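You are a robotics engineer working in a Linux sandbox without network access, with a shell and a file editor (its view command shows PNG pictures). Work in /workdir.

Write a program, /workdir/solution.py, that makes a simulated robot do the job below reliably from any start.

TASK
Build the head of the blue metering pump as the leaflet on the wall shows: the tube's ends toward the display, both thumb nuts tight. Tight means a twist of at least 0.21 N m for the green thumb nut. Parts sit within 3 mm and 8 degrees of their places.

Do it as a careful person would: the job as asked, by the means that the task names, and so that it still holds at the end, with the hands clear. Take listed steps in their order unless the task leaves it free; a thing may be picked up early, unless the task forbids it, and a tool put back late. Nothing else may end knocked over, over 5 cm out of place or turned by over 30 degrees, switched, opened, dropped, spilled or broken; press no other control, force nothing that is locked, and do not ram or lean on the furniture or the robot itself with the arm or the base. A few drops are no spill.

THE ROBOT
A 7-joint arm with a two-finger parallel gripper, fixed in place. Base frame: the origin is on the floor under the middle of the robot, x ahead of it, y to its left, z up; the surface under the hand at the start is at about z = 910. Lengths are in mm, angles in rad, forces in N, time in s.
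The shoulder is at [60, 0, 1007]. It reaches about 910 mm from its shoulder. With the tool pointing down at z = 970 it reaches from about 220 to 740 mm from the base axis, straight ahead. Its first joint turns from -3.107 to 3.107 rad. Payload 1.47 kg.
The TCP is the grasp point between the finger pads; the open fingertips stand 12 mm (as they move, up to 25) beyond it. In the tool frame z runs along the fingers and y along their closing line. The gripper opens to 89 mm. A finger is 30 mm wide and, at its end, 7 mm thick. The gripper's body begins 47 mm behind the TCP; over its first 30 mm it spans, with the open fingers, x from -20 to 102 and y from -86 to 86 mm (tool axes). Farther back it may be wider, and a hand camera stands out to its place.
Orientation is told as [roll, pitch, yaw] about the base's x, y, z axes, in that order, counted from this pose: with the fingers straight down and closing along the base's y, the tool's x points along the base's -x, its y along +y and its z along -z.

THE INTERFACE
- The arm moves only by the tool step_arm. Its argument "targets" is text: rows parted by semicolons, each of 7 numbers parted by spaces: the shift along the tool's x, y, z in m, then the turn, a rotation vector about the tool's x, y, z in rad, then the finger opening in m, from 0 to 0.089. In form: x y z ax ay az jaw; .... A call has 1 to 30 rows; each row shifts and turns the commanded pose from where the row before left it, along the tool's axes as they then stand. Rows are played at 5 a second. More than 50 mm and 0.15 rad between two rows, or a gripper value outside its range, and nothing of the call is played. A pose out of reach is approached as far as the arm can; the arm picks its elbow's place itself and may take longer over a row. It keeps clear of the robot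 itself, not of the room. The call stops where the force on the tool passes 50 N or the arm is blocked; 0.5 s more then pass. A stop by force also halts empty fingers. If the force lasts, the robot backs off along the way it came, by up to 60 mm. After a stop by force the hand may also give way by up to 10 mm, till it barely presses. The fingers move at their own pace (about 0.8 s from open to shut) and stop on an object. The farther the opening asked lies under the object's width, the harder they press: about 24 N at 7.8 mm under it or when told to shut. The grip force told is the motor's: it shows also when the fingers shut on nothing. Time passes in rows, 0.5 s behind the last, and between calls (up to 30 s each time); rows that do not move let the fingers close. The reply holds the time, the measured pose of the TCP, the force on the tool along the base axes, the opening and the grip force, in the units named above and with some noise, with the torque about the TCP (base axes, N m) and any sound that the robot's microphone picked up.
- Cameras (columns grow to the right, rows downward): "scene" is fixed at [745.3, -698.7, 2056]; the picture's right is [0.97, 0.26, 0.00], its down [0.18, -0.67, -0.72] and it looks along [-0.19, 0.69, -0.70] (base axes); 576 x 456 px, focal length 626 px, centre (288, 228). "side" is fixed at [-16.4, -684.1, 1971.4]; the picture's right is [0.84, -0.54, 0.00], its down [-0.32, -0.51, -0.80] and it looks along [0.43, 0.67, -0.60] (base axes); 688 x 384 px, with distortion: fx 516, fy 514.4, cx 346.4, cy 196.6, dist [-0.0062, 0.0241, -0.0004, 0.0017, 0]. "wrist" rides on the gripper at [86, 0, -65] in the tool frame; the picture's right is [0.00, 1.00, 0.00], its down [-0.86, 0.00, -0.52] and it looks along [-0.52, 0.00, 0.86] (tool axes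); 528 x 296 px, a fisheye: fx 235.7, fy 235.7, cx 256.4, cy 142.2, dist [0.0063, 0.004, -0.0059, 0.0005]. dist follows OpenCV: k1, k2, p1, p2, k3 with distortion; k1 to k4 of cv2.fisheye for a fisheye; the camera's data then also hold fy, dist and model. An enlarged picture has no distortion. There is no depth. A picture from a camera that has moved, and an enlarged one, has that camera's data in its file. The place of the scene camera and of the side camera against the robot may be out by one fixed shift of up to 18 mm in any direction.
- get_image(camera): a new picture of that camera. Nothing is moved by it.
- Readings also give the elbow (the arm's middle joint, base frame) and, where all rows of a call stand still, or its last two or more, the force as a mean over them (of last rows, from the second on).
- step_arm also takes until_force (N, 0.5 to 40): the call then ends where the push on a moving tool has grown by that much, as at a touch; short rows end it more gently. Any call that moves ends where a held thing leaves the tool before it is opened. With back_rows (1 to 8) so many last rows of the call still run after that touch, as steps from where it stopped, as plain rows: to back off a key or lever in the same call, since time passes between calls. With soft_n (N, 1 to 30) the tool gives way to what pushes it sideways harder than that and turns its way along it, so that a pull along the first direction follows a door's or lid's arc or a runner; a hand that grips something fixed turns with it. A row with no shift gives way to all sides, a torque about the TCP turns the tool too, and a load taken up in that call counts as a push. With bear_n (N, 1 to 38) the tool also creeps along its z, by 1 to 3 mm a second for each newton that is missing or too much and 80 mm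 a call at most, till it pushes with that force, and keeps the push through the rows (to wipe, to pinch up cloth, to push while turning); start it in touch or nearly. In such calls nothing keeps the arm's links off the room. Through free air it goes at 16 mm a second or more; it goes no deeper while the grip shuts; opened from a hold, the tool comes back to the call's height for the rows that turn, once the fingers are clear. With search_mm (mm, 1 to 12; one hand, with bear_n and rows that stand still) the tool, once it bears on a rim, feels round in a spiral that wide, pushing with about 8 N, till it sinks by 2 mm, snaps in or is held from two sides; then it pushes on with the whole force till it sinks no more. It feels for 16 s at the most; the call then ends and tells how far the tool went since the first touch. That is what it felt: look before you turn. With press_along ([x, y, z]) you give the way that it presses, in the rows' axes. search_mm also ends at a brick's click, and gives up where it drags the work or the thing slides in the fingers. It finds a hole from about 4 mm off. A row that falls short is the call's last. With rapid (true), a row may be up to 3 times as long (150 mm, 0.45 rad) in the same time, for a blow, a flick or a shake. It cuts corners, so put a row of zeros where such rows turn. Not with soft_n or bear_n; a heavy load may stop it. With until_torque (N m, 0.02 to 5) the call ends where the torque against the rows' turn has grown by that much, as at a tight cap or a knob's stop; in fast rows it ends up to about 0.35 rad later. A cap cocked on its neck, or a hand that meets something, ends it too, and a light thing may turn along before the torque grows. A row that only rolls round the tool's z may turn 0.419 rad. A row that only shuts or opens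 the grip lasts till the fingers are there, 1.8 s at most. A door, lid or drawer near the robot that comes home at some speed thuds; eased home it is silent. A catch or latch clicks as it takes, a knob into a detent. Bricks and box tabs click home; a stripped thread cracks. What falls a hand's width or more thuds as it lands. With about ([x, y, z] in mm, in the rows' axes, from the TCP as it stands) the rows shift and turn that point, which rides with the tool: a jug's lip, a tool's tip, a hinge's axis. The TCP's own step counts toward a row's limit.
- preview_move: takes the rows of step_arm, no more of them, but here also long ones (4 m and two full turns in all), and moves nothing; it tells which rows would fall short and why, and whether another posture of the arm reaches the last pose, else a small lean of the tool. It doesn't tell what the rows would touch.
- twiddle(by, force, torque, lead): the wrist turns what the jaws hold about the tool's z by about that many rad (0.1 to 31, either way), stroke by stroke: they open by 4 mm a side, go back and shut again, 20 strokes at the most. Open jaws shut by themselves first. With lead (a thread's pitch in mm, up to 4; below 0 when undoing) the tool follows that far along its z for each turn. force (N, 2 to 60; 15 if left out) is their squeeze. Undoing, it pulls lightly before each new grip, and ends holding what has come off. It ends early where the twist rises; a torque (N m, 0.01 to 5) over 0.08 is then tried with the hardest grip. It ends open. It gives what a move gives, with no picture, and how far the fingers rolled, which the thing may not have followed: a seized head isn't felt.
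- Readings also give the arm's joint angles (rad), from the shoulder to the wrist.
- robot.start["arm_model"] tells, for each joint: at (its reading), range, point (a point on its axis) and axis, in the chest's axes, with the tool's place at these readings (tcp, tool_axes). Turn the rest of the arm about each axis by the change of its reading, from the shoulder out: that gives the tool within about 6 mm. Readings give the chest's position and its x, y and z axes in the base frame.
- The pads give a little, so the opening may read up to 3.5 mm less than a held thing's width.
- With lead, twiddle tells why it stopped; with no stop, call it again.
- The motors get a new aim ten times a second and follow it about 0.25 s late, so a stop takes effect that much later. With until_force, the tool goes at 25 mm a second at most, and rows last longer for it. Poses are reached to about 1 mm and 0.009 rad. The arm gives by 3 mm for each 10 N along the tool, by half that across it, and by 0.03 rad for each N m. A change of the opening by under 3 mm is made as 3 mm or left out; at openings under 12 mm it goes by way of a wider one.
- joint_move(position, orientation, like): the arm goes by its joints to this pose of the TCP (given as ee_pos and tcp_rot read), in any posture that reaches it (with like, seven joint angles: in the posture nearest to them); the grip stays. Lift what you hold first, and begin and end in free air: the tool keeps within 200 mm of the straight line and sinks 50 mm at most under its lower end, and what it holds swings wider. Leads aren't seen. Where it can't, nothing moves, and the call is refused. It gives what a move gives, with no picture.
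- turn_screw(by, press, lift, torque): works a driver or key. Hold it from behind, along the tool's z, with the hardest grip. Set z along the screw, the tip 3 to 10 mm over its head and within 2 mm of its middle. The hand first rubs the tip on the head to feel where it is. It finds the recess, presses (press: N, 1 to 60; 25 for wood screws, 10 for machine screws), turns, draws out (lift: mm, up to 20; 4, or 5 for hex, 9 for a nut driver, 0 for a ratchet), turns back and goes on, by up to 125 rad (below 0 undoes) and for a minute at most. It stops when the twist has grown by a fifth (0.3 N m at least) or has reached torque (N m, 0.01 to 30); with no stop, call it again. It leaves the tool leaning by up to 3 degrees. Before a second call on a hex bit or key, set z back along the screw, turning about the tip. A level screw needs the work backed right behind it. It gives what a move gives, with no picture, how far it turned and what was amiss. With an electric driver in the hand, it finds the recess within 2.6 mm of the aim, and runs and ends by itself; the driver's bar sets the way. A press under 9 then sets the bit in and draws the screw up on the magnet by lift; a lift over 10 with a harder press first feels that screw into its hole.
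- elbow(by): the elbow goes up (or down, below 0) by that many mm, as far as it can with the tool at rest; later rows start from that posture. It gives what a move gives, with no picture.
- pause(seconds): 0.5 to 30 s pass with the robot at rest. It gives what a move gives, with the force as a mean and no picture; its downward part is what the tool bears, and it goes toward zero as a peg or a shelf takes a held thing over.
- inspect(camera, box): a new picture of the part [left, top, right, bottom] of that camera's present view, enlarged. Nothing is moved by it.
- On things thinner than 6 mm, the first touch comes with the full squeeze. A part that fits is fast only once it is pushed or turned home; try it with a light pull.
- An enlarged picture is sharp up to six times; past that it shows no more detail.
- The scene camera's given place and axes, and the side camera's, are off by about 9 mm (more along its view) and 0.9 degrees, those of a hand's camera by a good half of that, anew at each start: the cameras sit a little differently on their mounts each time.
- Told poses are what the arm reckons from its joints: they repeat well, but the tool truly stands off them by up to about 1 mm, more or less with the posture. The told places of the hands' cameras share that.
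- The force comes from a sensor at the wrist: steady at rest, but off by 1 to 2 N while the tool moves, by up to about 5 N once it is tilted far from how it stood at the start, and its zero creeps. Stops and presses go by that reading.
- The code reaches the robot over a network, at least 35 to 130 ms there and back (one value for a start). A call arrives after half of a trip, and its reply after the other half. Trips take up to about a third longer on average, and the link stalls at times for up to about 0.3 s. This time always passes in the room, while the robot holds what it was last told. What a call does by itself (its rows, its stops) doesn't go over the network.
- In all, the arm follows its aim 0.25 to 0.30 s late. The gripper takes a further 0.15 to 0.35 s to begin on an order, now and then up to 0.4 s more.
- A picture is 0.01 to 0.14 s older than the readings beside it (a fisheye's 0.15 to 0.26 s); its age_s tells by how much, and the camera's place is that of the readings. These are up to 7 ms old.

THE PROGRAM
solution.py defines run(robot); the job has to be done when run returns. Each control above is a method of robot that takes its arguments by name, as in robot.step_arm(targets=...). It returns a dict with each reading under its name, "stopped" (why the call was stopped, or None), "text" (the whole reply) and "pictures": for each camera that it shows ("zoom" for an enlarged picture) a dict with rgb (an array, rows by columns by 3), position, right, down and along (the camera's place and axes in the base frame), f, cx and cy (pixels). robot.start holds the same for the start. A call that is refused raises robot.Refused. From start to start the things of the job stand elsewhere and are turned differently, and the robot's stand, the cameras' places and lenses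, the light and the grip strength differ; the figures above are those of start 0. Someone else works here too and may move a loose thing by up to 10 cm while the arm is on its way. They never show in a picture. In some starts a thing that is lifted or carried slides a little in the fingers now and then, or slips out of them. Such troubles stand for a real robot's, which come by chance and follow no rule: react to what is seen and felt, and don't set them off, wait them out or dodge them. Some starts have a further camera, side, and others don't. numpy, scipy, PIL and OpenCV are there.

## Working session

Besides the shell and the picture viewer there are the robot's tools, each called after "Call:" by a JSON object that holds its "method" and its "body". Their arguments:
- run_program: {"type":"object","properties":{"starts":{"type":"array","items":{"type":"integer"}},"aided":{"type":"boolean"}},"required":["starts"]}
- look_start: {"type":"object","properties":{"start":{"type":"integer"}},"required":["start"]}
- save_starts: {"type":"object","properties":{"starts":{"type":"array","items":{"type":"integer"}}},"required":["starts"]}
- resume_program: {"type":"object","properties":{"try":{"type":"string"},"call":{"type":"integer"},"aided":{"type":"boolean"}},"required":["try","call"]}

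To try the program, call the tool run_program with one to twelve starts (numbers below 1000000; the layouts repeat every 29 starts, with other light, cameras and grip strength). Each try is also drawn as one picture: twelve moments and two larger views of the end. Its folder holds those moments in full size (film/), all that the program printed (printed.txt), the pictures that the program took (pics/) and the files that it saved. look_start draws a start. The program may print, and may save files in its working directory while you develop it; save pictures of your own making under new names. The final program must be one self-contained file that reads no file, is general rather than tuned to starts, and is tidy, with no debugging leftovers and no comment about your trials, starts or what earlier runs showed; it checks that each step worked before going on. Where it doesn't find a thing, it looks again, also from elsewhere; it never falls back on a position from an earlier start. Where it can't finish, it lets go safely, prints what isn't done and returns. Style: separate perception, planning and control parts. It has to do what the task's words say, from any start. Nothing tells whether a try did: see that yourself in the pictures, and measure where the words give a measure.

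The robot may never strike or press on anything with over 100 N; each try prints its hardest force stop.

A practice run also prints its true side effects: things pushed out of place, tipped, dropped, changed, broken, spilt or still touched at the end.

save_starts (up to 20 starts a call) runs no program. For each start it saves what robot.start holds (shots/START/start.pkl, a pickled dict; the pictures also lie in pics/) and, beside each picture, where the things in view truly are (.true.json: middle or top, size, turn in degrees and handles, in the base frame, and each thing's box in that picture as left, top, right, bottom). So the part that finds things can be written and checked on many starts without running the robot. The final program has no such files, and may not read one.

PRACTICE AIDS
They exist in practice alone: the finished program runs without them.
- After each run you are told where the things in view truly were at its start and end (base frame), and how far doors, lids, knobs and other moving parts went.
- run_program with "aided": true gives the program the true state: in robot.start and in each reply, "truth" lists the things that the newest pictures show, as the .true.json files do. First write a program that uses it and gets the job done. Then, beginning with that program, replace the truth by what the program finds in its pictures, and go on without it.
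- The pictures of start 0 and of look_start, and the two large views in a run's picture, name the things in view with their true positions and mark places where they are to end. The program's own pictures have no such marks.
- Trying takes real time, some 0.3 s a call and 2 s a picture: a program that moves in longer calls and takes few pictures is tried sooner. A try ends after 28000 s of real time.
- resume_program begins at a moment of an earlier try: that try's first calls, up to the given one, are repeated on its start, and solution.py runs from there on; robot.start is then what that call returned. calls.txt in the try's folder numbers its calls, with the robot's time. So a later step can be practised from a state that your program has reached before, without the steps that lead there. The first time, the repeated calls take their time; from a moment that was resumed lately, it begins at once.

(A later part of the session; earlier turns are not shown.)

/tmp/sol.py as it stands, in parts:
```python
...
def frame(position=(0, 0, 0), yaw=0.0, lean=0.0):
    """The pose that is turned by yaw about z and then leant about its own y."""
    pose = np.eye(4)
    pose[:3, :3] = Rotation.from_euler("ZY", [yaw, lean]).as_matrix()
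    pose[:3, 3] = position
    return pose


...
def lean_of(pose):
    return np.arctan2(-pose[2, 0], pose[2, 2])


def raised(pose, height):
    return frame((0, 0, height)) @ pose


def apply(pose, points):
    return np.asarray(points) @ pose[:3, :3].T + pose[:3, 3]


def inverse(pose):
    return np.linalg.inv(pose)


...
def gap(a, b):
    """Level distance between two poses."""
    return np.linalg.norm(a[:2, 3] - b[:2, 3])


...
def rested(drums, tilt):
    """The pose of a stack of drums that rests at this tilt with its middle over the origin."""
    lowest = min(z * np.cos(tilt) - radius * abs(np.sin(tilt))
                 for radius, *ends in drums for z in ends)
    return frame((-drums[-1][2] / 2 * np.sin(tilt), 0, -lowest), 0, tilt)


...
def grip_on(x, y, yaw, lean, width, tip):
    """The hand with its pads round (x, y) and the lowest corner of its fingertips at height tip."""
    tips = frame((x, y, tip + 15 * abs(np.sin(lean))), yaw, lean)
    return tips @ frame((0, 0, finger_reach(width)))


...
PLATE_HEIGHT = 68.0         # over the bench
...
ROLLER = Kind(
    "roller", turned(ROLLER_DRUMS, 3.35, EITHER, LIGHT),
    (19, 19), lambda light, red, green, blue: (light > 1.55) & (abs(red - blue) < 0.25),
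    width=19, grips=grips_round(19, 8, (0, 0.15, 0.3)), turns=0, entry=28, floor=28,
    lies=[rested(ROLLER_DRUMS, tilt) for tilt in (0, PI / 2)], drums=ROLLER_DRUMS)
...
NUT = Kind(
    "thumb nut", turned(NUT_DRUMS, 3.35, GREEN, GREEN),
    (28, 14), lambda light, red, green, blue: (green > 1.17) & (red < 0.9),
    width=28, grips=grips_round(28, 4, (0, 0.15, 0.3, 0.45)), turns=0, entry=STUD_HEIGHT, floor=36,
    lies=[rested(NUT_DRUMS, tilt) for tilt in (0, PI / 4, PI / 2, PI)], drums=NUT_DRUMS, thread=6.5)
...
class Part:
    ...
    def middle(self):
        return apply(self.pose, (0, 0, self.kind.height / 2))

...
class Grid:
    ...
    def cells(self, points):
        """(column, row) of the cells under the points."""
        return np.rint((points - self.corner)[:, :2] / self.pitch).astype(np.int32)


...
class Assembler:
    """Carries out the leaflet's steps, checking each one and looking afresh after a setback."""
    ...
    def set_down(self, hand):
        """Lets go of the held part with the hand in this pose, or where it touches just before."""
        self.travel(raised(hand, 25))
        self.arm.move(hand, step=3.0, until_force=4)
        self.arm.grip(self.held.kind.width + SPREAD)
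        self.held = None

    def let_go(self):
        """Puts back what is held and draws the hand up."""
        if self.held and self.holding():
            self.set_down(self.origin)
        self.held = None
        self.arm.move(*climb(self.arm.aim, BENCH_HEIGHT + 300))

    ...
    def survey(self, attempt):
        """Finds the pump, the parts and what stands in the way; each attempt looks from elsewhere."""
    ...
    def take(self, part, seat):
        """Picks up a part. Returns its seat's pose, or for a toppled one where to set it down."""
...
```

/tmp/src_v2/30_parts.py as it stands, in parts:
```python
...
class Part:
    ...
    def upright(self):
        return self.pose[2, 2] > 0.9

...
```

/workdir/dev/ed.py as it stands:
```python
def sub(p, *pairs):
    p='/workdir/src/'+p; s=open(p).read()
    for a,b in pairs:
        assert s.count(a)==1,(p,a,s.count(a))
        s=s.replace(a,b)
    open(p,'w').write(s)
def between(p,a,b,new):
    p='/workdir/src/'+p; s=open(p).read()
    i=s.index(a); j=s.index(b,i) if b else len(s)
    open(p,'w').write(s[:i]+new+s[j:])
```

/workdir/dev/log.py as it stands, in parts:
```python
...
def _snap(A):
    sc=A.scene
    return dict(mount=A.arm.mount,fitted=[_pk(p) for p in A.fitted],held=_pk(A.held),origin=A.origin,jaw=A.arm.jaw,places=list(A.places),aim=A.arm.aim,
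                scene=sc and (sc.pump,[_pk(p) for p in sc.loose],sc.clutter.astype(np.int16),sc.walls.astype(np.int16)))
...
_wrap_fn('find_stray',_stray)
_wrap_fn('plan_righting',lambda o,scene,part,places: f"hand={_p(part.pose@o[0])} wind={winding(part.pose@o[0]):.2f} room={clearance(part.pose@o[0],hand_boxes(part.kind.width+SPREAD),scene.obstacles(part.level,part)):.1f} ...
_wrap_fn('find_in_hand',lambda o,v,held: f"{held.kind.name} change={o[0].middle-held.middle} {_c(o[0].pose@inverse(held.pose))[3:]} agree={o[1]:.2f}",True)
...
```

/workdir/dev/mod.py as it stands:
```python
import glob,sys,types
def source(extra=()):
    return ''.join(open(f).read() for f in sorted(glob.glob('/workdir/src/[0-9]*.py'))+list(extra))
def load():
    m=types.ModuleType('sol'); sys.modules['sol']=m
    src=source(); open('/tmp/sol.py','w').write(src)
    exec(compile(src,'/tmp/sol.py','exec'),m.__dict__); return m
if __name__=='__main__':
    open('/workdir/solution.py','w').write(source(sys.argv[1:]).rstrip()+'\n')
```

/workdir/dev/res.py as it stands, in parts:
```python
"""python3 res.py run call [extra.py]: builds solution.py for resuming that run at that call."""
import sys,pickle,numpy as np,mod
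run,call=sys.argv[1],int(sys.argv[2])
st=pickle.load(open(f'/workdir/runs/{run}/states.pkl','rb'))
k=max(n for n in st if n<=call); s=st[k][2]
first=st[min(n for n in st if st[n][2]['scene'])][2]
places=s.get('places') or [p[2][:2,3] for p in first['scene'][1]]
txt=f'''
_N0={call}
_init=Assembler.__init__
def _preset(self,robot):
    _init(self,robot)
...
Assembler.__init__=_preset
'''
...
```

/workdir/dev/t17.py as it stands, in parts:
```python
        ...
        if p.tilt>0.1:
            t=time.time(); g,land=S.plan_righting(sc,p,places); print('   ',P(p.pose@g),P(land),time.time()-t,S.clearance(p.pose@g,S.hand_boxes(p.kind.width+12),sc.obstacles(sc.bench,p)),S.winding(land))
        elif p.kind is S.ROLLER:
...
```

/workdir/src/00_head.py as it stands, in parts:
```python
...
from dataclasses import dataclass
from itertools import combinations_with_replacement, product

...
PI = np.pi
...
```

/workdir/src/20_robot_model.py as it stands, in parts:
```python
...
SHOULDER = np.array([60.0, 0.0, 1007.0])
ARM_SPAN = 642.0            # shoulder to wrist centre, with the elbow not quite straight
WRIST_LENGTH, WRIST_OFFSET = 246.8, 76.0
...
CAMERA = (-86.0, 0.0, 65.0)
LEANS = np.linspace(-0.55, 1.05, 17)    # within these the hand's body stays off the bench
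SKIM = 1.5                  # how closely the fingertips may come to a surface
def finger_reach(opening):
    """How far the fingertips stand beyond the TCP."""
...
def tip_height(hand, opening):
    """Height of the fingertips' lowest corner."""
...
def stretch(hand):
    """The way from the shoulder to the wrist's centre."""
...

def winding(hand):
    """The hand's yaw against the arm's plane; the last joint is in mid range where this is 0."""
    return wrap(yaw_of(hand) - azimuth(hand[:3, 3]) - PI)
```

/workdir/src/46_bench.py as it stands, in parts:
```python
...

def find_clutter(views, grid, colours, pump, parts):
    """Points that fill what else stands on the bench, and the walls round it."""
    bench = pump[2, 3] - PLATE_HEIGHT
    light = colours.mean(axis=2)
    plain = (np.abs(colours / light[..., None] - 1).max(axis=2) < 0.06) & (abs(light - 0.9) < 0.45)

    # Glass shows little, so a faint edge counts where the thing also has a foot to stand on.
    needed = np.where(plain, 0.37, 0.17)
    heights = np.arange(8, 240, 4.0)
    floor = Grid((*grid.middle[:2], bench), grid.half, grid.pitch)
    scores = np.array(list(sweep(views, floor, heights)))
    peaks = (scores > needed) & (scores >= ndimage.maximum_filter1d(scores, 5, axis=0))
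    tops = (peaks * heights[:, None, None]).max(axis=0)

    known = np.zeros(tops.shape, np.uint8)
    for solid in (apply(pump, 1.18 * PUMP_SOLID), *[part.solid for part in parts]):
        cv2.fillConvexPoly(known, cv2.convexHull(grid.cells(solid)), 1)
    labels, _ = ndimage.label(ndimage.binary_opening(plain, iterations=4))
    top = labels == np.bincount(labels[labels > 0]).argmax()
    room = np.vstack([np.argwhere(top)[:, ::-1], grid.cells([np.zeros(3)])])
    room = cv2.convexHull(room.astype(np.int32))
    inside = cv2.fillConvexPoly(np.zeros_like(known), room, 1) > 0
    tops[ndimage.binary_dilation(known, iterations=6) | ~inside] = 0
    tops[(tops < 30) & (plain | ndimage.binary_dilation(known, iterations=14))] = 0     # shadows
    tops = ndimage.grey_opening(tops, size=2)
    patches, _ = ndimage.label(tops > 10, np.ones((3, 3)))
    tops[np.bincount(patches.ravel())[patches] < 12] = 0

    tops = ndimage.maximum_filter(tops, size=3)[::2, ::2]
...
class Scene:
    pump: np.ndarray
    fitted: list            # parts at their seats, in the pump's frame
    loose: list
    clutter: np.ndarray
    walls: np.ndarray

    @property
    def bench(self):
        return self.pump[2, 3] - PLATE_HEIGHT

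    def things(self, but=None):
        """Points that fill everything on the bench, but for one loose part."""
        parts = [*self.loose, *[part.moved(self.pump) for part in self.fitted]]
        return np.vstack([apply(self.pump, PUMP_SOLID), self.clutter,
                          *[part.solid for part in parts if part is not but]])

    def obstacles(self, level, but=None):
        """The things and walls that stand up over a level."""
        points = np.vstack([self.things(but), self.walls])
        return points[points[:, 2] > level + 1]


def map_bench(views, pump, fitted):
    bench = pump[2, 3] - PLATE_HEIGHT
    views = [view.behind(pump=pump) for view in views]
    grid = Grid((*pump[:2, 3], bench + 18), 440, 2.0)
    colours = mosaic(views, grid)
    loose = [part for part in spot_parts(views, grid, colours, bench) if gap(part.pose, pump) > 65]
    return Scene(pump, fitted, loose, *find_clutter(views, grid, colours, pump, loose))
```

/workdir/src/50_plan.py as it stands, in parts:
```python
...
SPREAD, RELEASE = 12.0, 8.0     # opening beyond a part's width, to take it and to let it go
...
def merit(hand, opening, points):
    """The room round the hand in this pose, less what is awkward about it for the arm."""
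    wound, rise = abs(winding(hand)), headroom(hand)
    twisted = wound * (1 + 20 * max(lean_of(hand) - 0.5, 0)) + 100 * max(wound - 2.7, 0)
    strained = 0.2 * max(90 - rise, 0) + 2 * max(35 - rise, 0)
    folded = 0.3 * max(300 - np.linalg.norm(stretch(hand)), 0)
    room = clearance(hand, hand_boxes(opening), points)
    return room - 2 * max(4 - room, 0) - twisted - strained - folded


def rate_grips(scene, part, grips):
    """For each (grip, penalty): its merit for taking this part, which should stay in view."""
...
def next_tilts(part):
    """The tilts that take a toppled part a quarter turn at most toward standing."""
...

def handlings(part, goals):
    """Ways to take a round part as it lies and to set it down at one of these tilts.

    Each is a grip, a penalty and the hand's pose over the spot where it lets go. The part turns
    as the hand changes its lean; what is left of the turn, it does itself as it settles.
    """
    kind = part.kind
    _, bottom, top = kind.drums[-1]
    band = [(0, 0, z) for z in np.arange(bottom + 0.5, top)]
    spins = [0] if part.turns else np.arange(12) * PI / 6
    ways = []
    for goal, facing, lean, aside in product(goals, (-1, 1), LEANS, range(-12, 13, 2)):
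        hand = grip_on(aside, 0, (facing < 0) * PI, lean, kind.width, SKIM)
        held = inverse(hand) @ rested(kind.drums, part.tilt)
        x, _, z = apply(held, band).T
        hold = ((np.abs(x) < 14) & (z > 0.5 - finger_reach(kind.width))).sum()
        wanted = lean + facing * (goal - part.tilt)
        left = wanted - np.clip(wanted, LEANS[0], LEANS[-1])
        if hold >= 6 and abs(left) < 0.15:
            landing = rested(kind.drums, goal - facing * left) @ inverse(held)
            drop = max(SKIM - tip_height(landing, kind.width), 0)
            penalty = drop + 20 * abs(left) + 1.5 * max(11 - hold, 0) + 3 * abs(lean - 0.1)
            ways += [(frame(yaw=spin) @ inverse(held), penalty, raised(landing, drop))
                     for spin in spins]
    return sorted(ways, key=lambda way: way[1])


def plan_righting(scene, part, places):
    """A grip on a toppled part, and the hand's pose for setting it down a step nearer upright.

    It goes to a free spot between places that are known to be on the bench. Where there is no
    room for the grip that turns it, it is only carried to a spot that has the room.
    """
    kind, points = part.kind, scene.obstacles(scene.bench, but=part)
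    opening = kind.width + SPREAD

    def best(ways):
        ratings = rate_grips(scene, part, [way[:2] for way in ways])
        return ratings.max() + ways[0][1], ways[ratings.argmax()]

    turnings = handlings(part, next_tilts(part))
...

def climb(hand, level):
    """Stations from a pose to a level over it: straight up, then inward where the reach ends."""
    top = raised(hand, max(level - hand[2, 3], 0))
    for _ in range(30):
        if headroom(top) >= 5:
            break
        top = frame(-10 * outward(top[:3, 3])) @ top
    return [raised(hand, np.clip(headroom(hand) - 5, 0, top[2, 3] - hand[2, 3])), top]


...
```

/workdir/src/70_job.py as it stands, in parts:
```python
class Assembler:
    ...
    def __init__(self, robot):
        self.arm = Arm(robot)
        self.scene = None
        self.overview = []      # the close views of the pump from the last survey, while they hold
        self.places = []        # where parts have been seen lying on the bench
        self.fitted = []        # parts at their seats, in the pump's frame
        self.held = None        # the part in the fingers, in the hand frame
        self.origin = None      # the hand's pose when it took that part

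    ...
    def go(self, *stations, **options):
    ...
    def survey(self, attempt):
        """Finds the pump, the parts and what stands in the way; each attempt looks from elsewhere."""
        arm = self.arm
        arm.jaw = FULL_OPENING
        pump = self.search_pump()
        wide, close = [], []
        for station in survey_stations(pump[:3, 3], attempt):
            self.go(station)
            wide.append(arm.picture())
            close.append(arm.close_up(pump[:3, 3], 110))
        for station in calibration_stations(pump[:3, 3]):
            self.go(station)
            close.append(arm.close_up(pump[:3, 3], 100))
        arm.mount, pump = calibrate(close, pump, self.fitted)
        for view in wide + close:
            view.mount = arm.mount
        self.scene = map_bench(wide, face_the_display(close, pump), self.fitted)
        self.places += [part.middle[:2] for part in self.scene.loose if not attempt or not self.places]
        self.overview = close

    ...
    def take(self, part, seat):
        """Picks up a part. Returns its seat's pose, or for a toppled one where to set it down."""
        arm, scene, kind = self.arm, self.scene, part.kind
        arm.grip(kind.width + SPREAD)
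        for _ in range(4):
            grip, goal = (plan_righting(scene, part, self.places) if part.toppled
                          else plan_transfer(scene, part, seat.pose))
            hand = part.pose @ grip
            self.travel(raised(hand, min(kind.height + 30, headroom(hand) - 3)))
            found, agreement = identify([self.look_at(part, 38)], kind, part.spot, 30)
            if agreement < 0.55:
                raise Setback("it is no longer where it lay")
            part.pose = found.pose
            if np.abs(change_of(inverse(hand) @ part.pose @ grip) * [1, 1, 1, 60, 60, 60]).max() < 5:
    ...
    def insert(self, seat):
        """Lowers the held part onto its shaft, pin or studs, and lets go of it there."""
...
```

View /workdir/dev/m.png

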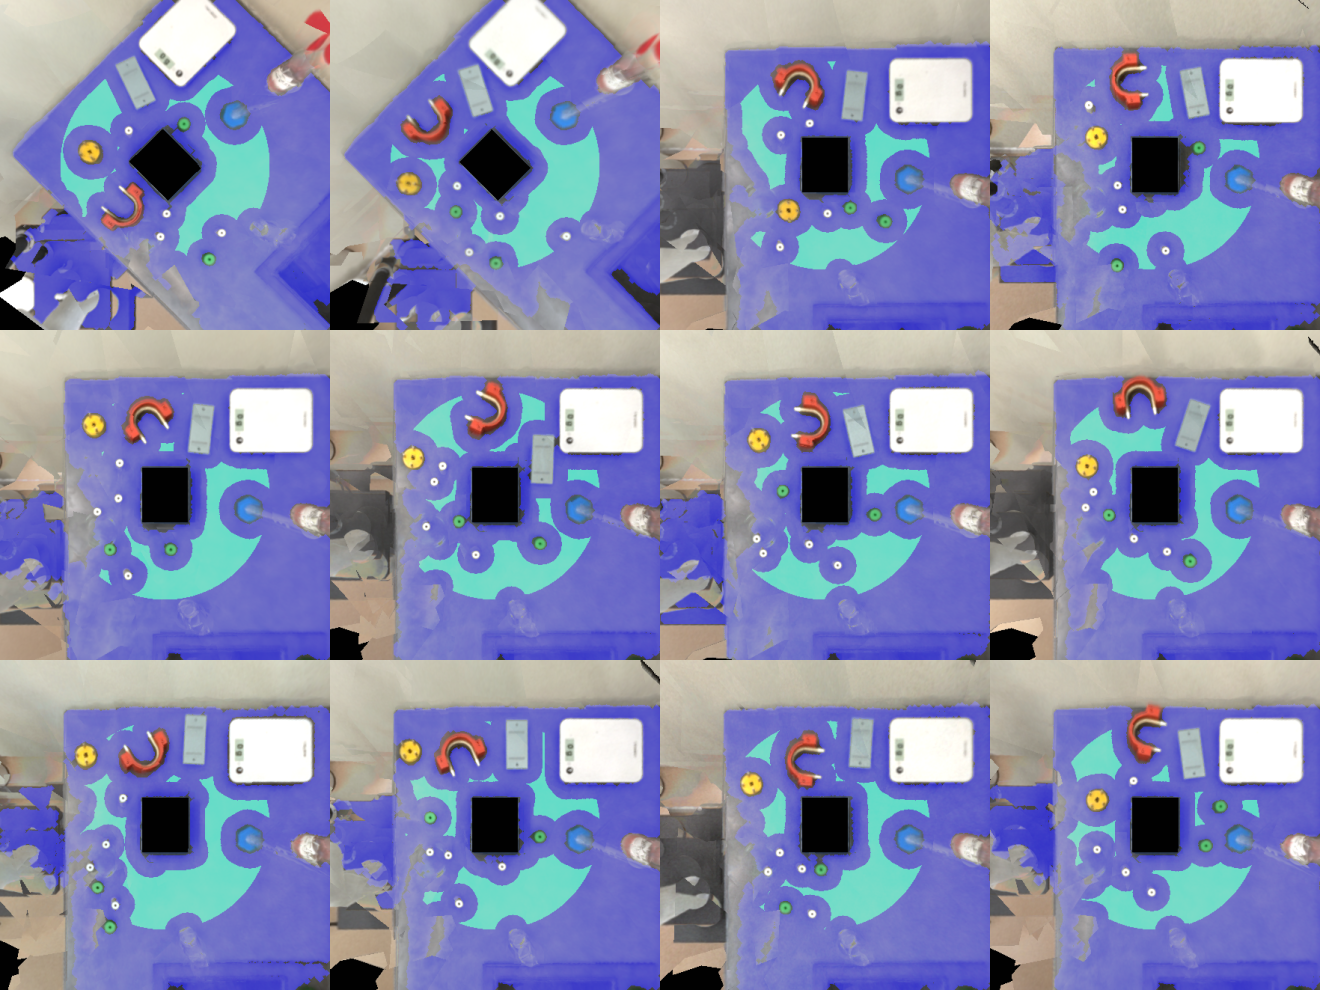

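```bash
cd /workdir/dev && cat > /tmp/p.py <<'EOF'
import sys; sys.path.insert(0,'/workdir/dev')
from ed import *
sub('00_head.py',("from itertools import combinations_with_replacement, product","from itertools import product"))
sub('20_robot_model.py',
("ARM_SPAN = 642.0 ","UPPER_ARM, FOREARM, FOREARM_KINK = 297.7, 351.2, 0.22\nARM_SPAN = 642.0 "),
('''def winding(hand):''','''def wrist_bend(hand):
    """The sine of the angle by which the hand points down from the forearm, with the elbow up."""
    way = stretch(hand)
    span = np.clip(np.linalg.norm(way), 100, ARM_SPAN)
    corner = np.arccos((span ** 2 + FOREARM ** 2 - UPPER_ARM ** 2) / (2 * span * FOREARM))
    dip = corner + FOREARM_KINK - np.arctan2(way[2], np.hypot(way[0], way[1]))
    return frame(yaw=np.arctan2(way[1], way[0]), lean=dip)[:3, 2] @ hand[:3, 2]


def winding(hand):'''))
sub('50_plan.py',
("    twisted = wound * (1 + 20 * max(lean_of(hand) - 0.5, 0)) + 100 * max(wound - 2.7, 0)\n","    twisted = wound + 100 * max(wound - 2.7, 0)\n"),
("    folded = 0.3 * max(300 - np.linalg.norm(stretch(hand)), 0)\n","    folded = 0.3 * max(300 - np.linalg.norm(stretch(hand)), 0) + 80 * max(0.45 - wrist_bend(hand), 0)\n"))
between('50_plan.py','def handlings','def climb','''def handlings(part, goals):
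    """Ways to take a round part as it lies and to set it down at one of these tilts.

    Each is a grip, a penalty and the hand's pose over the spot where it lets go. The part turns
    as the hand changes its lean; what is left of the turn, it does itself as it settles.
    """
    kind = part.kind
    _, bottom, top = kind.drums[-1]
    band = [(0, 0, z) for z in np.arange(bottom + 0.5, top)]
    spins = [0] if part.turns else np.arange(12) * PI / 6
    ways = []
    for goal, facing, lean, aside in product(goals, (-1, 1), LEANS, range(-12, 13, 2)):
        hand = grip_on(aside, 0, (facing < 0) * PI, lean, kind.width, SKIM)
        held = inverse(hand) @ rested(kind.drums, part.tilt)
        x, _, z = apply(held, band).T
        hold = ((np.abs(x) < 14) & (z > 0.5 - finger_reach(kind.width))).sum()
        wanted = lean + facing * (goal - part.tilt)
        left = wanted - np.clip(wanted, LEANS[0], LEANS[-1])
        if hold >= 6 and abs(left) < 0.35:
            landing = rested(kind.drums, goal - facing * left) @ inverse(held)
            drop = max(SKIM - tip_height(landing, kind.width), 0)
            penalty = drop + 20 * abs(left) + 1.5 * max(11 - hold, 0) + 3 * abs(lean - 0.1)
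            ways += [(frame(yaw=spin) @ inverse(held), penalty, raised(landing, drop))
                     for spin in spins]
    return sorted(ways, key=lambda way: way[1])


def plan_righting(scene, part):
    """A grip on a toppled part, and the hand's pose for setting it down a step nearer upright.

    Where there is no room for the grip that turns it, it is only carried to where there is.
    """
    def best(ways):
        ratings = rate_grips(scene, part, [way[:2] for way in ways])
        return ratings.max() + ways[0][1], ways[ratings.argmax()]

    turnings = handlings(part, next_tilts(part))
    rating, (grip, _, landing) = best(turnings)
    hands = [landing]
    if rating < 0:
        _, (grip, _, landing) = best(handlings(part, [part.tilt]))
        hands = [landing, rested(part.kind.drums, part.tilt) @ turnings[0][0]]

    points, opening = scene.obstacles(scene.bench, but=part), part.kind.width + SPREAD
    spots = [frame(place, yaw) for place in (*scene.clearings, part.spot[:3, 3])
             for yaw in np.arange(12) * PI / 6]
    spot = max(spots, key=lambda spot: min(merit(spot @ hand, opening, points) for hand in hands)
               - 0.01 * gap(spot, part.pose))
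    return grip, spot @ landing


''')
sub('20_robot_model.py',("LEANS = np.linspace(-0.55, 1.05, 17)","LEANS = np.linspace(-0.55, 0.75, 14)"))
sub('46_bench.py',
('''def find_clutter(views, grid, colours, pump, parts):
    """Points that fill what else stands on the bench, and the walls round it."""
    bench = pump[2, 3] - PLATE_HEIGHT
    light = colours.mean(axis=2)
    plain = (np.abs(colours / light[..., None] - 1).max(axis=2) < 0.06) & (abs(light - 0.9) < 0.45)
''','''def plain_cells(colours):
    """The cells that have the bench's own colour, in light or in shadow."""
    light = colours.mean(axis=2)
    return (np.abs(colours / light[..., None] - 1).max(axis=2) < 0.06) & (abs(light - 0.9) < 0.45)


def bare_top(colours):
    """The largest patch of plain cells."""
    labels, _ = ndimage.label(ndimage.binary_opening(plain_cells(colours), iterations=4))
    return labels == np.bincount(labels[labels > 0]).argmax()


def find_clearings(grid, colours, bench):
    """Spots of the bench, not far from the pump, that have nothing near them."""
    free = grid.pitch * ndimage.distance_transform_edt(bare_top(colours)) > 40
    free &= np.linalg.norm(grid.points - grid.middle, axis=2) < 250
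    return [(x, y, bench) for x, y, _ in grid.points[::15, ::15][free[::15, ::15]]]


def find_clutter(views, grid, colours, pump, parts):
    """Points that fill what else stands on the bench, and the walls round it."""
    bench, plain = pump[2, 3] - PLATE_HEIGHT, plain_cells(colours)
'''),
('''    labels, _ = ndimage.label(ndimage.binary_opening(plain, iterations=4))
    top = labels == np.bincount(labels[labels > 0]).argmax()
    room = np.vstack([np.argwhere(top)[:, ::-1], grid.cells([np.zeros(3)])])
''','''    room = np.vstack([np.argwhere(bare_top(colours))[:, ::-1], grid.cells([np.zeros(3)])])
'''),
("    loose: list\n","    loose: list\n    clearings: list\n"),
("    return Scene(pump, fitted, loose, *find_clutter(views, grid, colours, pump, loose))","    return Scene(pump, fitted, loose, find_clearings(grid, colours, bench),\n                 *find_clutter(views, grid, colours, pump, loose))"))
sub('70_job.py',
("        self.places = []        # where parts have been seen lying on the bench\n",""),
("        self.places += [part.middle[:2] for part in self.scene.loose if not attempt or not self.places]\n",""),
("plan_righting(scene, part, self.places)","plan_righting(scene, part)"))
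EOF
python3 /tmp/p.py
sed -i 's/,places=list(A.places)//; s/lambda o,scene,part,places:/lambda o,scene,part:/' log.py
sed -i '/^first=/d; /^places=/d; /self.places/d' res.py
sed -i 's/S.plan_righting(sc,p,places)/S.plan_righting(sc,p)/; s/,S.winding(land))/,S.winding(land),S.wrist_bend(land),S.wrist_bend(p.pose@g),len(sc.clearings))/' t17.py
python3 t17.py
```

```text
roller 1.5707963267948966 [0, 3.141592653589793] 30
   pen 10.3 pick [-13.2 0.0 30.2 y180 l43] land [16.4 0.0 30.9 y180 l-32] tilt 164 low 1.8 tip 1.5
   pen 11.3 pick [11.2 -0.0 30.9 y180 l-32] land [-17.6 -0.0 30.2 y180 l43] tilt 16 low 4.1 tip 1.5
thumb nut 1.5707963267948966 [0] 20
   pen 8.9 pick [17.2 -0.0 30.8 y180 l-32] land [-11.4 -0.0 30.8 y180 l43] tilt 16 low -1.6 tip 2.2
   pen 9.0 pick [17.2 0.0 30.2 y-0 l43] land [-10.7 0.0 30.8 y-0 l-32] tilt 16 low -1.4 tip 1.5
thumb nut 0.7853981633974483 [0] 212
   pen 1.9 pick [14.2 0.0 29.6 y-0 l14] land [-2.8 0.0 30.9 y-0 l-31] tilt 0 low -0.0 tip 1.6
   pen 2.2 pick [15.8 -0.0 28.7 y180 l-9] land [-1.0 -0.0 31.3 y180 l36] tilt 0 low -0.0 tip 2.1
   pen 2.2 pick [14.6 0.0 30.3 y-0 l20] land [-3.0 0.0 31.7 y-0 l-25] tilt 0 low 0.0 tip 2.5
   pen 2.5 pick [14.2 -0.0 29.6 y180 l-14] land [-2.8 -0.0 30.9 y180 l31] tilt 0 low -0.0 tip 1.6
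   pen 2.5 pick [13.0 0.0 30.7 y-0 l26] land [-4.4 0.0 30.8 y-0 l-19] tilt 0 low -0.0 tip 2.0
thumb nut 3.141592653589793 [1.5707963267948966] 48
   pen 15.5 pick [7.2 0.0 30.2 y-0 l43] land [-19.4 0.0 30.8 y-0 l-32] tilt 106 low 2.4 tip 1.5
   pen 20.0 pick [3.2 -0.0 30.8 y180 l-32] land [-21.1 -0.0 30.2 y180 l43] tilt 106 low 5.5 tip 1.5
thumb nut 1.5707963267948966 [1.5707963267948966] 308
   pen 1.6 pick [-5.3 0.0 27.4 y180 l3] land [-5.3 0.0 27.4 y180 l3] tilt 90 low 0.2 tip 1.5
   pen 1.7 pick [-7.8 0.0 28.7 y180 l9] land [-7.8 0.0 28.7 y180 l9] tilt 90 low 0.2 tip 1.5
   pen 1.9 pick [-10.2 0.0 29.6 y180 l14] land [-10.2 0.0 29.6 y180 l14] tilt 90 low 0.2 tip 1.5
   pen 2.0 pick [-4.7 -0.0 27.4 y180 l-3] land [-4.7 -0.0 27.4 y180 l-3] tilt 90 low 0.2 tip 1.5
   pen 2.2 pick [-4.2 -0.0 28.7 y180 l-9] land [-4.2 -0.0 28.7 y180 l-9] tilt 90 low 0.2 tip 1.5
9 12.82087516784668
023_start12 roller [423.7   74.71 919.89] 90 3
    [405.5 73.7 940.1 y-177 l14] [365.5 145.2 940.1 y120 l14] 3.4172511100769043 9.366316522108946 -1.4910083649829506 0.8370401864859146 0.6785163430765622 63
023_start12 roller [506.31 -60.87 919.36] 0 0
    [506.3 -60.9 943.7 y180 l0] 0.4574863910675049 15.0
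023_start12 cassette [492.52 364.93 925.35] 0 77
023_start12 cover [611.44 307.8  931.73] 0 -82
023_start12 thumb nut [692.28 170.26 918.34] 0 0
023_start12 thumb nut [652.55  63.69 918.35] 0 0
9 11.65660834312439
023_start6 thumb nut [689.6  101.31 923.97] 90 -6
    [674.7 102.8 940.4 y174 l26] [511.5 -37.9 940.4 y-150 l26] 5.683928966522217 -2.1642776678250186 0.6072782131940606 0.47580659678259707 0.4747465679893274 101
9 10.780285120010376
023_start12 roller [423.53  76.03 919.63] 90 -90
    [423.6 89.3 940.3 y90 l43] [437.7 84.2 941.0 y-150 l-32] 2.7945168018341064 15.0 0.30420508268195334 0.9934554813375535 0.8454433998924964 101
023_start12 roller [476.35 -80.16 919.09] 0 0
    [468.6 -82.2 943.4 y15 l-0] 0.7071454524993896 0.7739811927040705
023_start12 cassette [492.63 364.6  925.01] 0 77
023_start12 cover [611.05 307.19 931.47] 0 -82
023_start12 thumb nut [691.51 169.58 918.05] 0 0
023_start12 thumb nut [652.2   63.49 918.04] 0 0
```

```bash
cd /workdir/dev && cat > e2.py <<'EOF'

def run(robot):
    global next_tilts, rate_grips
    A=Assembler(robot); real=next_tilts; top=Part.toppled; rate=rate_grips
    def turn(part):
        try:
            goal=A.take(part,Part(part.kind,frame((0,22,10))))
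            if not part.toppled: print('was upright'); A.let_go(); return
            A.set_down(goal); A.scene.loose.append(Part(part.kind,frame((*goal[:2,3],A.scene.bench))))
            x,y=goal[:2,3]; A.scene.clearings=[c for c in A.scene.clearings if np.hypot(c[0]-x,c[1]-y)>70]
        except Setback as s: print('setback',s)
        try: A.let_go()
        except Setback as s: print('setback2',s); A.held=None
    def state(): print('STATE',[(p.kind.name[:3],round(np.degrees(p.tilt))) for p in A.scene.loose if p.kind.drums and (p.tilt>0.1 or p.kind is NUT)],len(A.scene.loose))
    A.survey(0)
    rate_grips=lambda *a: rate(*a)+12
    next_tilts=lambda part:[part.tilt+PI/2]; Part.toppled=property(lambda s:True)
    near=lambda kind:sorted([p for p in A.scene.loose if p.kind is kind],key=lambda p:np.linalg.norm(p.middle[:2]-(480,100)))
    for p in near(NUT)+near(ROLLER)[:1]: turn(p)
    Part.toppled=top; A.survey(1); state(); Part.toppled=property(lambda s:True)
    for p in [p for p in near(NUT) if 1.4<p.tilt<1.7][:1]: turn(p)
    next_tilts=real; Part.toppled=top; rate_grips=rate
    for k in range(5):
        A.survey(1); state()
        ps=[p for p in A.scene.loose if p.toppled]
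        if not ps: break
        for p in ps: turn(p)
EOF
cd .. && python3 dev/mod.py dev/e2.py dev/log.py
```

```text
(no output)
```

Call:
{"method": "run_program", "body": {"starts": [1,3,5,8]}}

```text
start 1: the program ran to its end; ended at 469 s after 287 calls; force stops 0; side effects: none; picture: runs/031_start1/film.png
truly, at the start (base frame, mm): yellow pump rotor middle [146.0, 487.0, 924.0], turned 25.0 degrees; pump roller middle [253.0, 541.0, 919.0], turned -35.0 degrees; pump roller middle [355.0, 319.0, 919.0], turned -131.0 degrees; pump roller middle [502.0, 267.0, 919.0], turned -103.0 degrees; pump roller middle [338.0, 257.0, 919.0], turned 52.0 degrees; red tube cassette middle [240.0, 334.0, 925.0], turned -130.0 degrees; clear pump cover middle [272.0, 666.0, 931.0], turned -65.0 degrees; green thumb nut middle [470.0, 196.0, 918.0], turned 86.0 degrees; green thumb nut middle [402.0, 560.0, 918.0], turned -25.0 degrees; metering pump middle [350.0, 449.0, 971.0], turned -45.0 degrees
truly, at the end (base frame, mm): yellow pump rotor middle [146.0, 487.0, 924.0], turned 25.0 degrees; pump roller middle [253.0, 541.0, 919.0], turned -35.0 degrees; pump roller middle [355.0, 319.0, 919.0], turned -131.0 degrees; pump roller middle [451.0, 281.0, 919.0], turned 139.0 degrees; pump roller middle [338.0, 257.0, 919.0], turned 52.0 degrees; red tube cassette middle [240.0, 334.0, 925.0], turned -130.0 degrees; clear pump cover middle [272.0, 666.0, 931.0], turned -65.0 degrees; green thumb nut middle [390.0, 221.0, 918.0], turned 66.0 degrees; green thumb nut middle [540.0, 430.0, 918.0], turned -145.0 degrees; metering pump middle [350.0, 449.0, 971.0], turned -45.0 degrees; medium measuring cylinder middle [544.0, 587.0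, 1010.0], turned -45.0 degrees; cover rest middle [272.0, 666.0, 919.0], turned -65.0 degrees; kitchen scale tare button middle [388.0, 692.0, 929.0], slid to -0.0 (shut 0.0, open 2.0); dirty beaker middle [615.0, 276.0, 946.0], turned 15.0 degrees; top wide drawer middle [316.0, 422.0, 752.0], slid to 0.0 (shut 0.0, open 420.0); reagent bottle cap middle [665.0, 679.0, 1040.0], turned -53.0 degrees
truly, parts that move: kitchen scale tare button slides from 0 (shut) to 2 (open) mm: -0 at the start, -0 to -0 on the way, -0 at the end; top wide drawer slides from 0 (shut) to 420 (open) mm: 0 at the start, 0 to 0 on the way, 0 at the end; middle wide drawer slides from 0 (shut) to 420 (open) mm: 0 at the start, 0 to 0 on the way, 0 at the end
STATE [('rol', 90), ('thu', 0), ('thu', 90)] 9 | STATE [('rol', 90), ('thu', 0), ('thu', 0)] 9 | setback it is no longer where it lay | STATE [('rol', 90), ('thu', 0), ('thu', 0)] 9 | was upright | STATE [('rol', 90), ('thu', 0), ('thu', 0)] 9 | STATE [('thu', 0), ('thu', 0)] 9

start 3: the program ran to its end; ended at 422 s after 253 calls; force stops 0; side effects: none; picture: runs/031_start3/film.png
truly, at the start (base frame, mm): yellow pump rotor middle [418.0, 147.0, 924.0], turned -87.0 degrees; pump roller middle [397.0, 350.0, 919.0], turned 157.0 degrees; pump roller middle [522.0, 140.0, 919.0], turned -159.0 degrees; pump roller middle [395.0, 50.0, 919.0], turned -176.0 degrees; pump roller middle [475.0, 381.0, 919.0], turned 134.0 degrees; red tube cassette middle [448.0, 482.0, 925.0], turned -28.0 degrees; clear pump cover middle [593.0, 453.0, 931.0], turned -97.0 degrees; green thumb nut middle [678.0, 117.0, 918.0], turned 9.0 degrees; green thumb nut middle [584.0, 155.0, 918.0], turned 141.0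 degrees; dirty beaker middle [580.0, -40.0, 946.0], turned -30.0 degrees
truly, at the end (base frame, mm): yellow pump rotor middle [418.0, 147.0, 924.0], turned -87.0 degrees; pump roller middle [397.0, 350.0, 919.0], turned 157.0 degrees; pump roller middle [524.0, 43.0, 919.0], turned 65.0 degrees; pump roller middle [395.0, 50.0, 919.0], turned -176.0 degrees; pump roller middle [475.0, 381.0, 919.0], turned 134.0 degrees; red tube cassette middle [448.0, 482.0, 925.0], turned -28.0 degrees; clear pump cover middle [593.0, 453.0, 931.0], turned -97.0 degrees; green thumb nut middle [675.0, 138.0, 918.0], turned -170.0 degrees; green thumb nut middle [651.0, 75.0, 918.0], turned -75.0 degrees; metering pump middle [515.0, 270.0, 971.0], turned -90.0 degrees; medium measuring cylinder middle [750.0, 230.0, 1010.0], turned -90.0 degrees; cover rest middle [593.0, 453.0, 919.0], turned -97.0 degrees; kitchen scale tare button middle [714.0, 415.0, 929.0], slid to -0.0 (shut 0.0, open 2.0); dirty beaker middle [580.0, -40.0, 946.0], turned -30.0 degrees; top wide drawer middle [472.0, 275.0, 752.0], slid to 0.0 (shut 0.0, open 420.0); reagent bottle cap middle [900.0, 210.0, 1040.0], turned -98.0 degrees
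truly, parts that move: kitchen scale tare button slides from 0 (shut) to 2 (open) mm: -0 at the start, -0 to -0 on the way, -0 at the end; top wide drawer slides from 0 (shut) to 420 (open) mm: 0 at the start, 0 to 0 on the way, 0 at the end
STATE [('rol', 90), ('thu', 0), ('thu', 90)] 9 | STATE [('rol', 90), ('thu', 0), ('thu', 90)] 9 | setback it is not between the fingers | STATE [('thu', 0), ('thu', 90)] 9 | STATE [('thu', 0), ('thu', 0)] 9

start 5: the program ran to its end; ended at 508 s after 289 calls; force stops 0; side effects: none; picture: runs/031_start5/film.png
truly, at the start (base frame, mm): yellow pump rotor middle [323.0, 462.0, 924.0], turned 113.0 degrees; pump roller middle [394.0, 355.0, 919.0], turned -143.0 degrees; pump roller middle [417.0, 53.0, 919.0], turned 3.0 degrees; pump roller middle [391.0, 261.0, 919.0], turned -3.0 degrees; pump roller middle [334.0, 225.0, 919.0], turned 166.0 degrees; red tube cassette middle [468.0, 468.0, 925.0], turned 33.0 degrees; clear pump cover middle [611.0, 444.0, 931.0], turned -96.0 degrees; green thumb nut middle [368.0, 123.0, 918.0], turned -28.0 degrees; green thumb nut middle [531.0, 123.0, 918.0], turned 90.0 degrees; dirty beaker middle [580.0, -40.0, 946.0], turned -30.0 degrees; metering pump middle [515.0, 270.0, 971.0], turned -90.0 degrees
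truly, at the end (base frame, mm): yellow pump rotor middle [323.0, 462.0, 924.0], turned 113.0 degrees; pump roller middle [394.0, 355.0, 919.0], turned -143.0 degrees; pump roller middle [404.0, 46.0, 919.0], turned 11.0 degrees; pump roller middle [391.0, 261.0, 919.0], turned -3.0 degrees; pump roller middle [334.0, 225.0, 919.0], turned 166.0 degrees; red tube cassette middle [468.0, 468.0, 925.0], turned 33.0 degrees; clear pump cover middle [611.0, 444.0, 931.0], turned -96.0 degrees; green thumb nut middle [466.0, 99.0, 918.0], turned -121.0 degrees; green thumb nut middle [531.0, 177.0, 918.0], turned 95.0 degrees; metering pump middle [515.0, 270.0, 971.0], turned -90.0 degrees; medium measuring cylinder middle [750.0, 230.0, 1010.0], turned -90.0 degrees; cover rest middle [611.0, 444.0, 919.0], turned -96.0 degrees; kitchen scale tare button middle [714.0, 415.0, 929.0], slid to -0.0 (shut 0.0, open 2.0); dirty beaker middle [580.0, -40.0, 946.0], turned -30.0 degrees; top wide drawer middle [472.0, 275.0, 752.0], slid to 0.0 (shut 0.0, open 420.0); reagent bottle cap middle [900.0, 210.0, 1040.0], turned -98.0 degrees
truly, parts that move: kitchen scale tare button slides from 0 (shut) to 2 (open) mm: -0 at the start, -0 to -0 on the way, -0 at the end; top wide drawer slides from 0 (shut) to 420 (open) mm: 0 at the start, 0 to 0 on the way, 0 at the end; middle wide drawer slides from 0 (shut) to 420 (open) mm: 0 at the start, 0 to 0 on the way, 0 at the end
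setback it slipped out of the fingers | setback it slipped out of the fingers | STATE [('thu', 180), ('thu', 90)] 9 | STATE [('thu', 0), ('thu', 90)] 9 | STATE [('thu', 0), ('thu', 90)] 9 | STATE [('thu', 180), ('thu', 0)] 9 | setback the hand was stopped on its way | STATE [('thu', 0), ('thu', 0)] 9

start 8: the program ran to its end; ended at 385 s after 221 calls; force stops 0; side effects: none; picture: runs/031_start8/film.png
truly, at the start (base frame, mm): yellow pump rotor middle [333.0, 249.0, 924.0], turned 72.0 degrees; pump roller middle [330.0, 136.0, 919.0], turned -150.0 degrees; pump roller middle [460.0, 52.0, 919.0], turned -143.0 degrees; pump roller middle [351.0, 178.0, 919.0], turned 173.0 degrees; pump roller middle [548.0, 18.0, 919.0], turned -65.0 degrees; red tube cassette middle [473.0, 427.0, 925.0], turned 10.0 degrees; clear pump cover middle [614.0, 354.0, 931.0], turned -108.0 degrees; green thumb nut middle [611.0, -8.0, 918.0], turned 45.0 degrees; green thumb nut middle [392.0, 116.0, 918.0], turned -168.0 degrees; metering pump middle [515.0, 170.0, 971.0], turned -90.0 degrees
truly, at the end (base frame, mm): yellow pump rotor middle [333.0, 249.0, 924.0], turned 72.0 degrees; pump roller middle [330.0, 136.0, 919.0], turned -150.0 degrees; pump roller middle [582.0, -58.0, 919.0], turned 74.0 degrees; pump roller middle [351.0, 178.0, 919.0], turned 173.0 degrees; pump roller middle [548.0, 18.0, 919.0], turned -65.0 degrees; red tube cassette middle [473.0, 427.0, 925.0], turned 10.0 degrees; clear pump cover middle [614.0, 354.0, 931.0], turned -108.0 degrees; green thumb nut middle [694.0, 27.0, 918.0], turned 50.0 degrees; green thumb nut middle [410.0, -19.0, 918.0], turned 136.0 degrees; metering pump middle [515.0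, 170.0, 971.0], turned -90.0 degrees; medium measuring cylinder middle [750.0, 130.0, 1010.0], turned -90.0 degrees; cover rest middle [614.0, 354.0, 919.0], turned -108.0 degrees; kitchen scale tare button middle [714.0, 315.0, 929.0], slid to -0.0 (shut 0.0, open 2.0); dirty beaker middle [580.0, -140.0, 946.0], turned -30.0 degrees; top wide drawer middle [471.0, 175.0, 752.0], slid to 0.0 (shut 0.0, open 420.0); reagent bottle cap middle [900.0, 110.0, 1040.0], turned -98.0 degrees
truly, parts that move: kitchen scale tare button slides from 0 (shut) to 2 (open) mm: -0 at the start, -0 to -0 on the way, -0 at the end; top wide drawer slides from 0 (shut) to 420 (open) mm: 0 at the start, 0 to 0 on the way, 0 at the end; middle wide drawer slides from 0 (shut) to 420 (open) mm: 0 at the start, 0 to 0 on the way, 0 at the end
STATE [('rol', 90), ('thu', 90), ('thu', 90)] 9 | STATE [('rol', 90), ('thu', 90), ('thu', 90)] 9 | STATE [('thu', 0), ('thu', 0)] 9
```

```bash
cd /workdir/runs && for k in 1 5; do echo == $k; grep -v "calibrate\|map_bench\|survey" 031_start$k/log.txt | cut -c1-170; done; cat > /workdir/dev/jt.py <<'EOF'
import sys,re,numpy as np
for run in sys.argv[1:]:
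    J=np.array([eval(re.findall(r'\[[^\]]*\]',l)[2]) for l in open(f'/workdir/runs/{run}/joints.txt')])
    E=np.array([eval(re.findall(r'\[[^\]]*\]',l)[3]) for l in open(f'/workdir/runs/{run}/joints.txt')])
    print(run,'J3',J[:,2].min(),J[:,2].max(),'J5',J[:,4].min(),J[:,4].max(),'J6',J[:,5].min(),J[:,5].max(),'J7',J[:,6].min(),J[:,6].max(),'elbow',E[:,2].min())
EOF
python3 ../dev/jt.py 031_start{1,3,5,8}
```

```text
== 1
  #38 plan_righting: hand=[478.8 196.1 940.3 y-180 l-32] wind=-0.44 room=15.0 land=[373.1 228.6 939.6 y150 l43] wind=-1.15 room=15.0
  #41 identify: thumb nut off=[ 0.63 -1.1 ] at [470.21 194.97 917.47] tilt=0 agree=0.95
  #44 refine: thumb nut off=[0.05 0.07 0.29] agree=0.86
#45 t=69.9 set_down  at [479.6 195.1 940.7 y-180 l-32]
#48 t=77.9 let_go  at [373.4 229.1 939.5 y150 l43]
  #50 plan_righting: hand=[407.2 569.6 936.9 y-120 l3] wind=0.02 room=15.0 land=[545.4 419.5 936.9 y120 l3] wind=-1.76 room=15.0
  #53 identify: thumb nut off=[ 0.4  -0.42] at [402.2  559.88 917.41] tilt=0 agree=0.93
  #56 refine: thumb nut off=[-0.11 -0.24  0.01] agree=0.80
#57 t=104.5 set_down  at [407.7 569.5 936.6 y-120 l3]
#60 t=114.6 let_go  at [545.8 419.1 936.7 y120 l3]
  #62 plan_righting: hand=[492.4 273.0 939.7 y150 l43] wind=-1.09 room=14.9 land=[465.2 287.6 940.4 y-150 l-32] wind=-0.09 room=15.0
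  #64 identify: roller off=[ 0.65 -0.35] at [502.8  267.07 918.55] tilt=0 agree=0.97
  #67 refine: roller off=[ 0.34 -0.15  0.15] agree=0.95
#68 t=130.1 set_down  at [493.1 272.9 940.3 y150 l43]
#71 t=138.7 let_go  at [465.1 287.3 940.3 y-150 l-32]
STATE [('rol', 90), ('thu', 0), ('thu', 90)] 9
  #108 plan_righting: hand=[398.2 216.1 941.3 y152 l-32] wind=-1.05 room=15.0 land=[375.8 228.5 940.7 y150 l43] wind=-1.15 room=15.0
  #111 identify: thumb nut off=[ 7.77 -4.51] at [387.22 221.41 924.88] tilt=90 agree=0.82
  #114 refine: thumb nut off=[ 0.5  -0.39  0.01] agree=0.77
#115 t=210.5 set_down  at [399.4 215.2 941.8 y152 l-31]
#118 t=218.7 let_go  at [375.7 229.2 940.4 y150 l43]
STATE [('rol', 90), ('thu', 0), ('thu', 0)] 9
  #155 plan_righting: hand=[459.1 268.7 939.8 y-64 l43] wind=1.43 room=15.0 land=[467.5 288.8 940.4 y-150 l-32] wind=-0.09 room=15.0
  #157 identify: roller off=[12.99 -2.07] at [466.26 278.57 918.53] tilt=0 agree=0.13
setback it is no longer where it lay
#157 t=280.3 let_go  at [459.0 269.5 987.4 y-64 l43]
STATE [('rol', 90), ('thu', 0), ('thu', 0)] 9
  #194 plan_righting: hand=[382.7 274.6 939.6 y-74 l43] wind=1.14 room=6.3 land=[464.3 287.2 940.3 y-150 l-32] wind=-0.09 room=15.0
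  #196 identify: roller off=[-24.16  31.06] at [354.99 318.43 918.53] tilt=0 agree=1.00
  #196 plan_transfer: hand=[355.0 318.4 942.8 y-134 l-0] wind=-0.03 head=350 room=6.1 seat=[334.6 464.6 1020.7 y-45 l-0]
  #198 identify: roller off=[ 0.55 -0.03] at [355.54 318.4  918.47] tilt=0 agree=0.88
  #201 refine: roller off=[-0.53  0.    0.1 ] agree=0.82
was upright
#202 t=351.3 let_go  at [355.6 318.8 942.7 y-134 l-0]
#202 t=351.3 set_down  at [355.6 318.8 942.7 y-134 l-0]
STATE [('rol', 90), ('thu', 0), ('thu', 0)] 9
  #242 plan_righting: hand=[399.2 279.4 939.8 y-74 l43] wind=1.17 room=14.5 land=[464.4 287.0 940.5 y-150 l-32] wind=-0.09 room=15.0
  #244 identify: roller off=[-2.26  7.57] at [395.77 291.05 919.17] tilt=90 agree=0.68
  #247 refine: roller off=[-0.07  0.01  0.02] agree=0.66
#248 t=422.5 set_down  at [400.0 279.0 940.1 y-74 l43]
#251 t=431.3 let_go  at [464.8 286.8 940.5 y-150 l-32]
STATE [('thu', 0), ('thu', 0)] 9
== 5
  #38 plan_righting: hand=[538.3 118.5 940.7 y150 l-32] wind=-0.77 room=15.0 land=[464.5 110.2 940.0 y-90 l43] wind=1.30 room=15.0
  #41 identify: thumb nut off=[ 0.89 -0.62] at [531.26 122.42 917.93] tilt=0 agree=0.95
  #44 refine: thumb nut off=[ 0.21 -0.11  0.13] agree=0.88
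#45 t=72.9 set_down  at [539.0 117.9 940.7 y150 l-32]
  #46 t=77.9 step  STOP=stopped in row 22: the held thing left the tool  [471.3, 112.1, 978.0] w=18.0 F=[-0.3, -1.1, -0.1]
setback it slipped out of the fingers
#46 t=77.9 let_go  at [471.3 112.1 978.0 y-101 l36]
  #48 plan_righting: hand=[377.0 122.9 940.7 y180 l-32] wind=-0.37 room=15.0 land=[377.6 106.0 940.0 y-60 l43] wind=1.77 room=15.0
  #50 identify: thumb nut off=[ 0.16 -0.35] at [367.96 122.55 917.86] tilt=0 agree=0.94
  #53 refine: thumb nut off=[ 0.11 -0.    0.04] agree=0.83
#54 t=96.5 set_down  at [376.6 122.6 940.5 y180 l-32]
#57 t=106.7 let_go  at [377.9 106.1 939.8 y-60 l43]
  #59 plan_righting: hand=[425.3 53.4 940.8 y180 l-32] wind=-0.15 room=15.0 land=[485.2 55.9 940.1 y120 l43] wind=-1.18 room=15.0
  #62 identify: roller off=[ 1.05 -0.7 ] at [417.12  52.69 919.  ] tilt=0 agree=0.86
  #65 refine: roller off=[ 0.33 -0.14  0.07] agree=0.98
#66 t=125.8 set_down  at [426.3 52.9 940.7 y-180 l-31]
  #67 t=127.6 step  STOP=stopped in row 5: the held thing left the tool  [436.6, 53.0, 978.9] w=8.0 F=[-0.9, 0.4, 0.6]
setback it slipped out of the fingers
#67 t=127.6 let_go  at [436.6 53.0 978.9 y170 l-19]
STATE [('thu', 180), ('thu', 90)] 9
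  #104 plan_righting: hand=[374.8 109.3 937.1 y118 l3] wind=-1.41 room=15.0 land=[455.3 105.2 937.1 y-30 l3] wind=2.36 room=15.0
  #107 identify: thumb nut off=[-3.48  7.12] at [370.06 118.91 924.13] tilt=90 agree=0.98
  #110 refine: thumb nut off=[ 0.26 -0.51 -0.02] agree=0.80
#111 t=203.8 set_down  at [375.6 109.6 937.4 y119 l3]
#115 t=216.6 let_go  at [455.2 105.2 936.1 y-30 l3]
STATE [('thu', 0), ('thu', 90)] 9
  #152 plan_righting: hand=[469.0 98.0 937.2 y147 l3] wind=-0.81 room=15.0 land=[460.9 103.0 937.2 y-30 l3] wind=2.37 room=15.0
  #155 identify: thumb nut off=[ 7.29 -4.83] at [465.27  99.52 924.11] tilt=90 agree=0.75
  #155 plan_righting: hand=[469.5 97.3 937.3 y152 l3] wind=-0.72 room=15.0 land=[461.2 101.9 937.2 y-30 l3] wind=2.37 room=15.0
  #157 identify: thumb nut off=[ 7.16 -4.04] at [465.42  99.34 924.07] tilt=90 agree=0.76
  #160 refine: thumb nut off=[-0.18  0.39  0.13] agree=0.65
#161 t=300.1 set_down  at [470.8 97.0 937.5 y151 l3]
  LOW ELBOW 164 [207.0, -229.8, 1124.9]
#165 t=312.1 let_go  at [460.9 102.0 937.7 y-30 l3]
STATE [('thu', 0), ('thu', 90)] 9
  #202 plan_righting: hand=[481.8 93.9 940.4 y149 l-32] wind=-0.76 room=14.7 land=[467.1 91.4 940.5 y-90 l43] wind=1.35 room=15.0
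  #205 identify: thumb nut off=[-5.84  2.69] at [468.12 101.35 924.02] tilt=90 agree=0.90
  #208 refine: thumb nut off=[ 0.78 -0.2  -0.06] agree=0.72
#209 t=387.4 set_down  at [482.3 92.4 941.0 y150 l-31]
#212 t=397.6 let_go  at [467.3 91.0 940.6 y-90 l43]
STATE [('thu', 180), ('thu', 0)] 9
  #249 plan_righting: hand=[530.5 169.2 940.0 y-90 l43] wind=1.23 room=0.5 land=[614.6 152.6 940.0 y-90 l43] wind=1.30 room=15.0
  #251 identify: thumb nut off=[-0.17  0.36] at [530.32 176.79 917.77] tilt=180 agree=0.78
  #253 t=468.5 step until_force=6 STOP=stopped in row 3: the force on the tool changed by as much as was aske  [530.3, 167.4, 982.2] w=40.5 F=[-2.0, -3.8, 0.2]
setback the hand was stopped on its way
#253 t=468.5 let_go  at [530.3 167.4 982.2 y-90 l43]
STATE [('thu', 0), ('thu', 0)] 9
031_start1 J3 -0.063 2.937 J5 -0.976 0.857 J6 0.546 2.538 J7 -2.039 1.976 elbow 1186.0
031_start3 J3 -1.047 0.466 J5 -0.915 0.977 J6 0.572 2.52 J7 -2.149 2.046 elbow 1186.0
031_start5 J3 -0.771 2.985 J5 -1.038 0.899 J6 0.574 2.176 J7 -2.407 2.058 elbow 1124.9
031_start8 J3 -0.504 1.066 J5 -0.909 0.944 J6 0.618 2.517 J7 -2.215 2.225 elbow 1189.0
```

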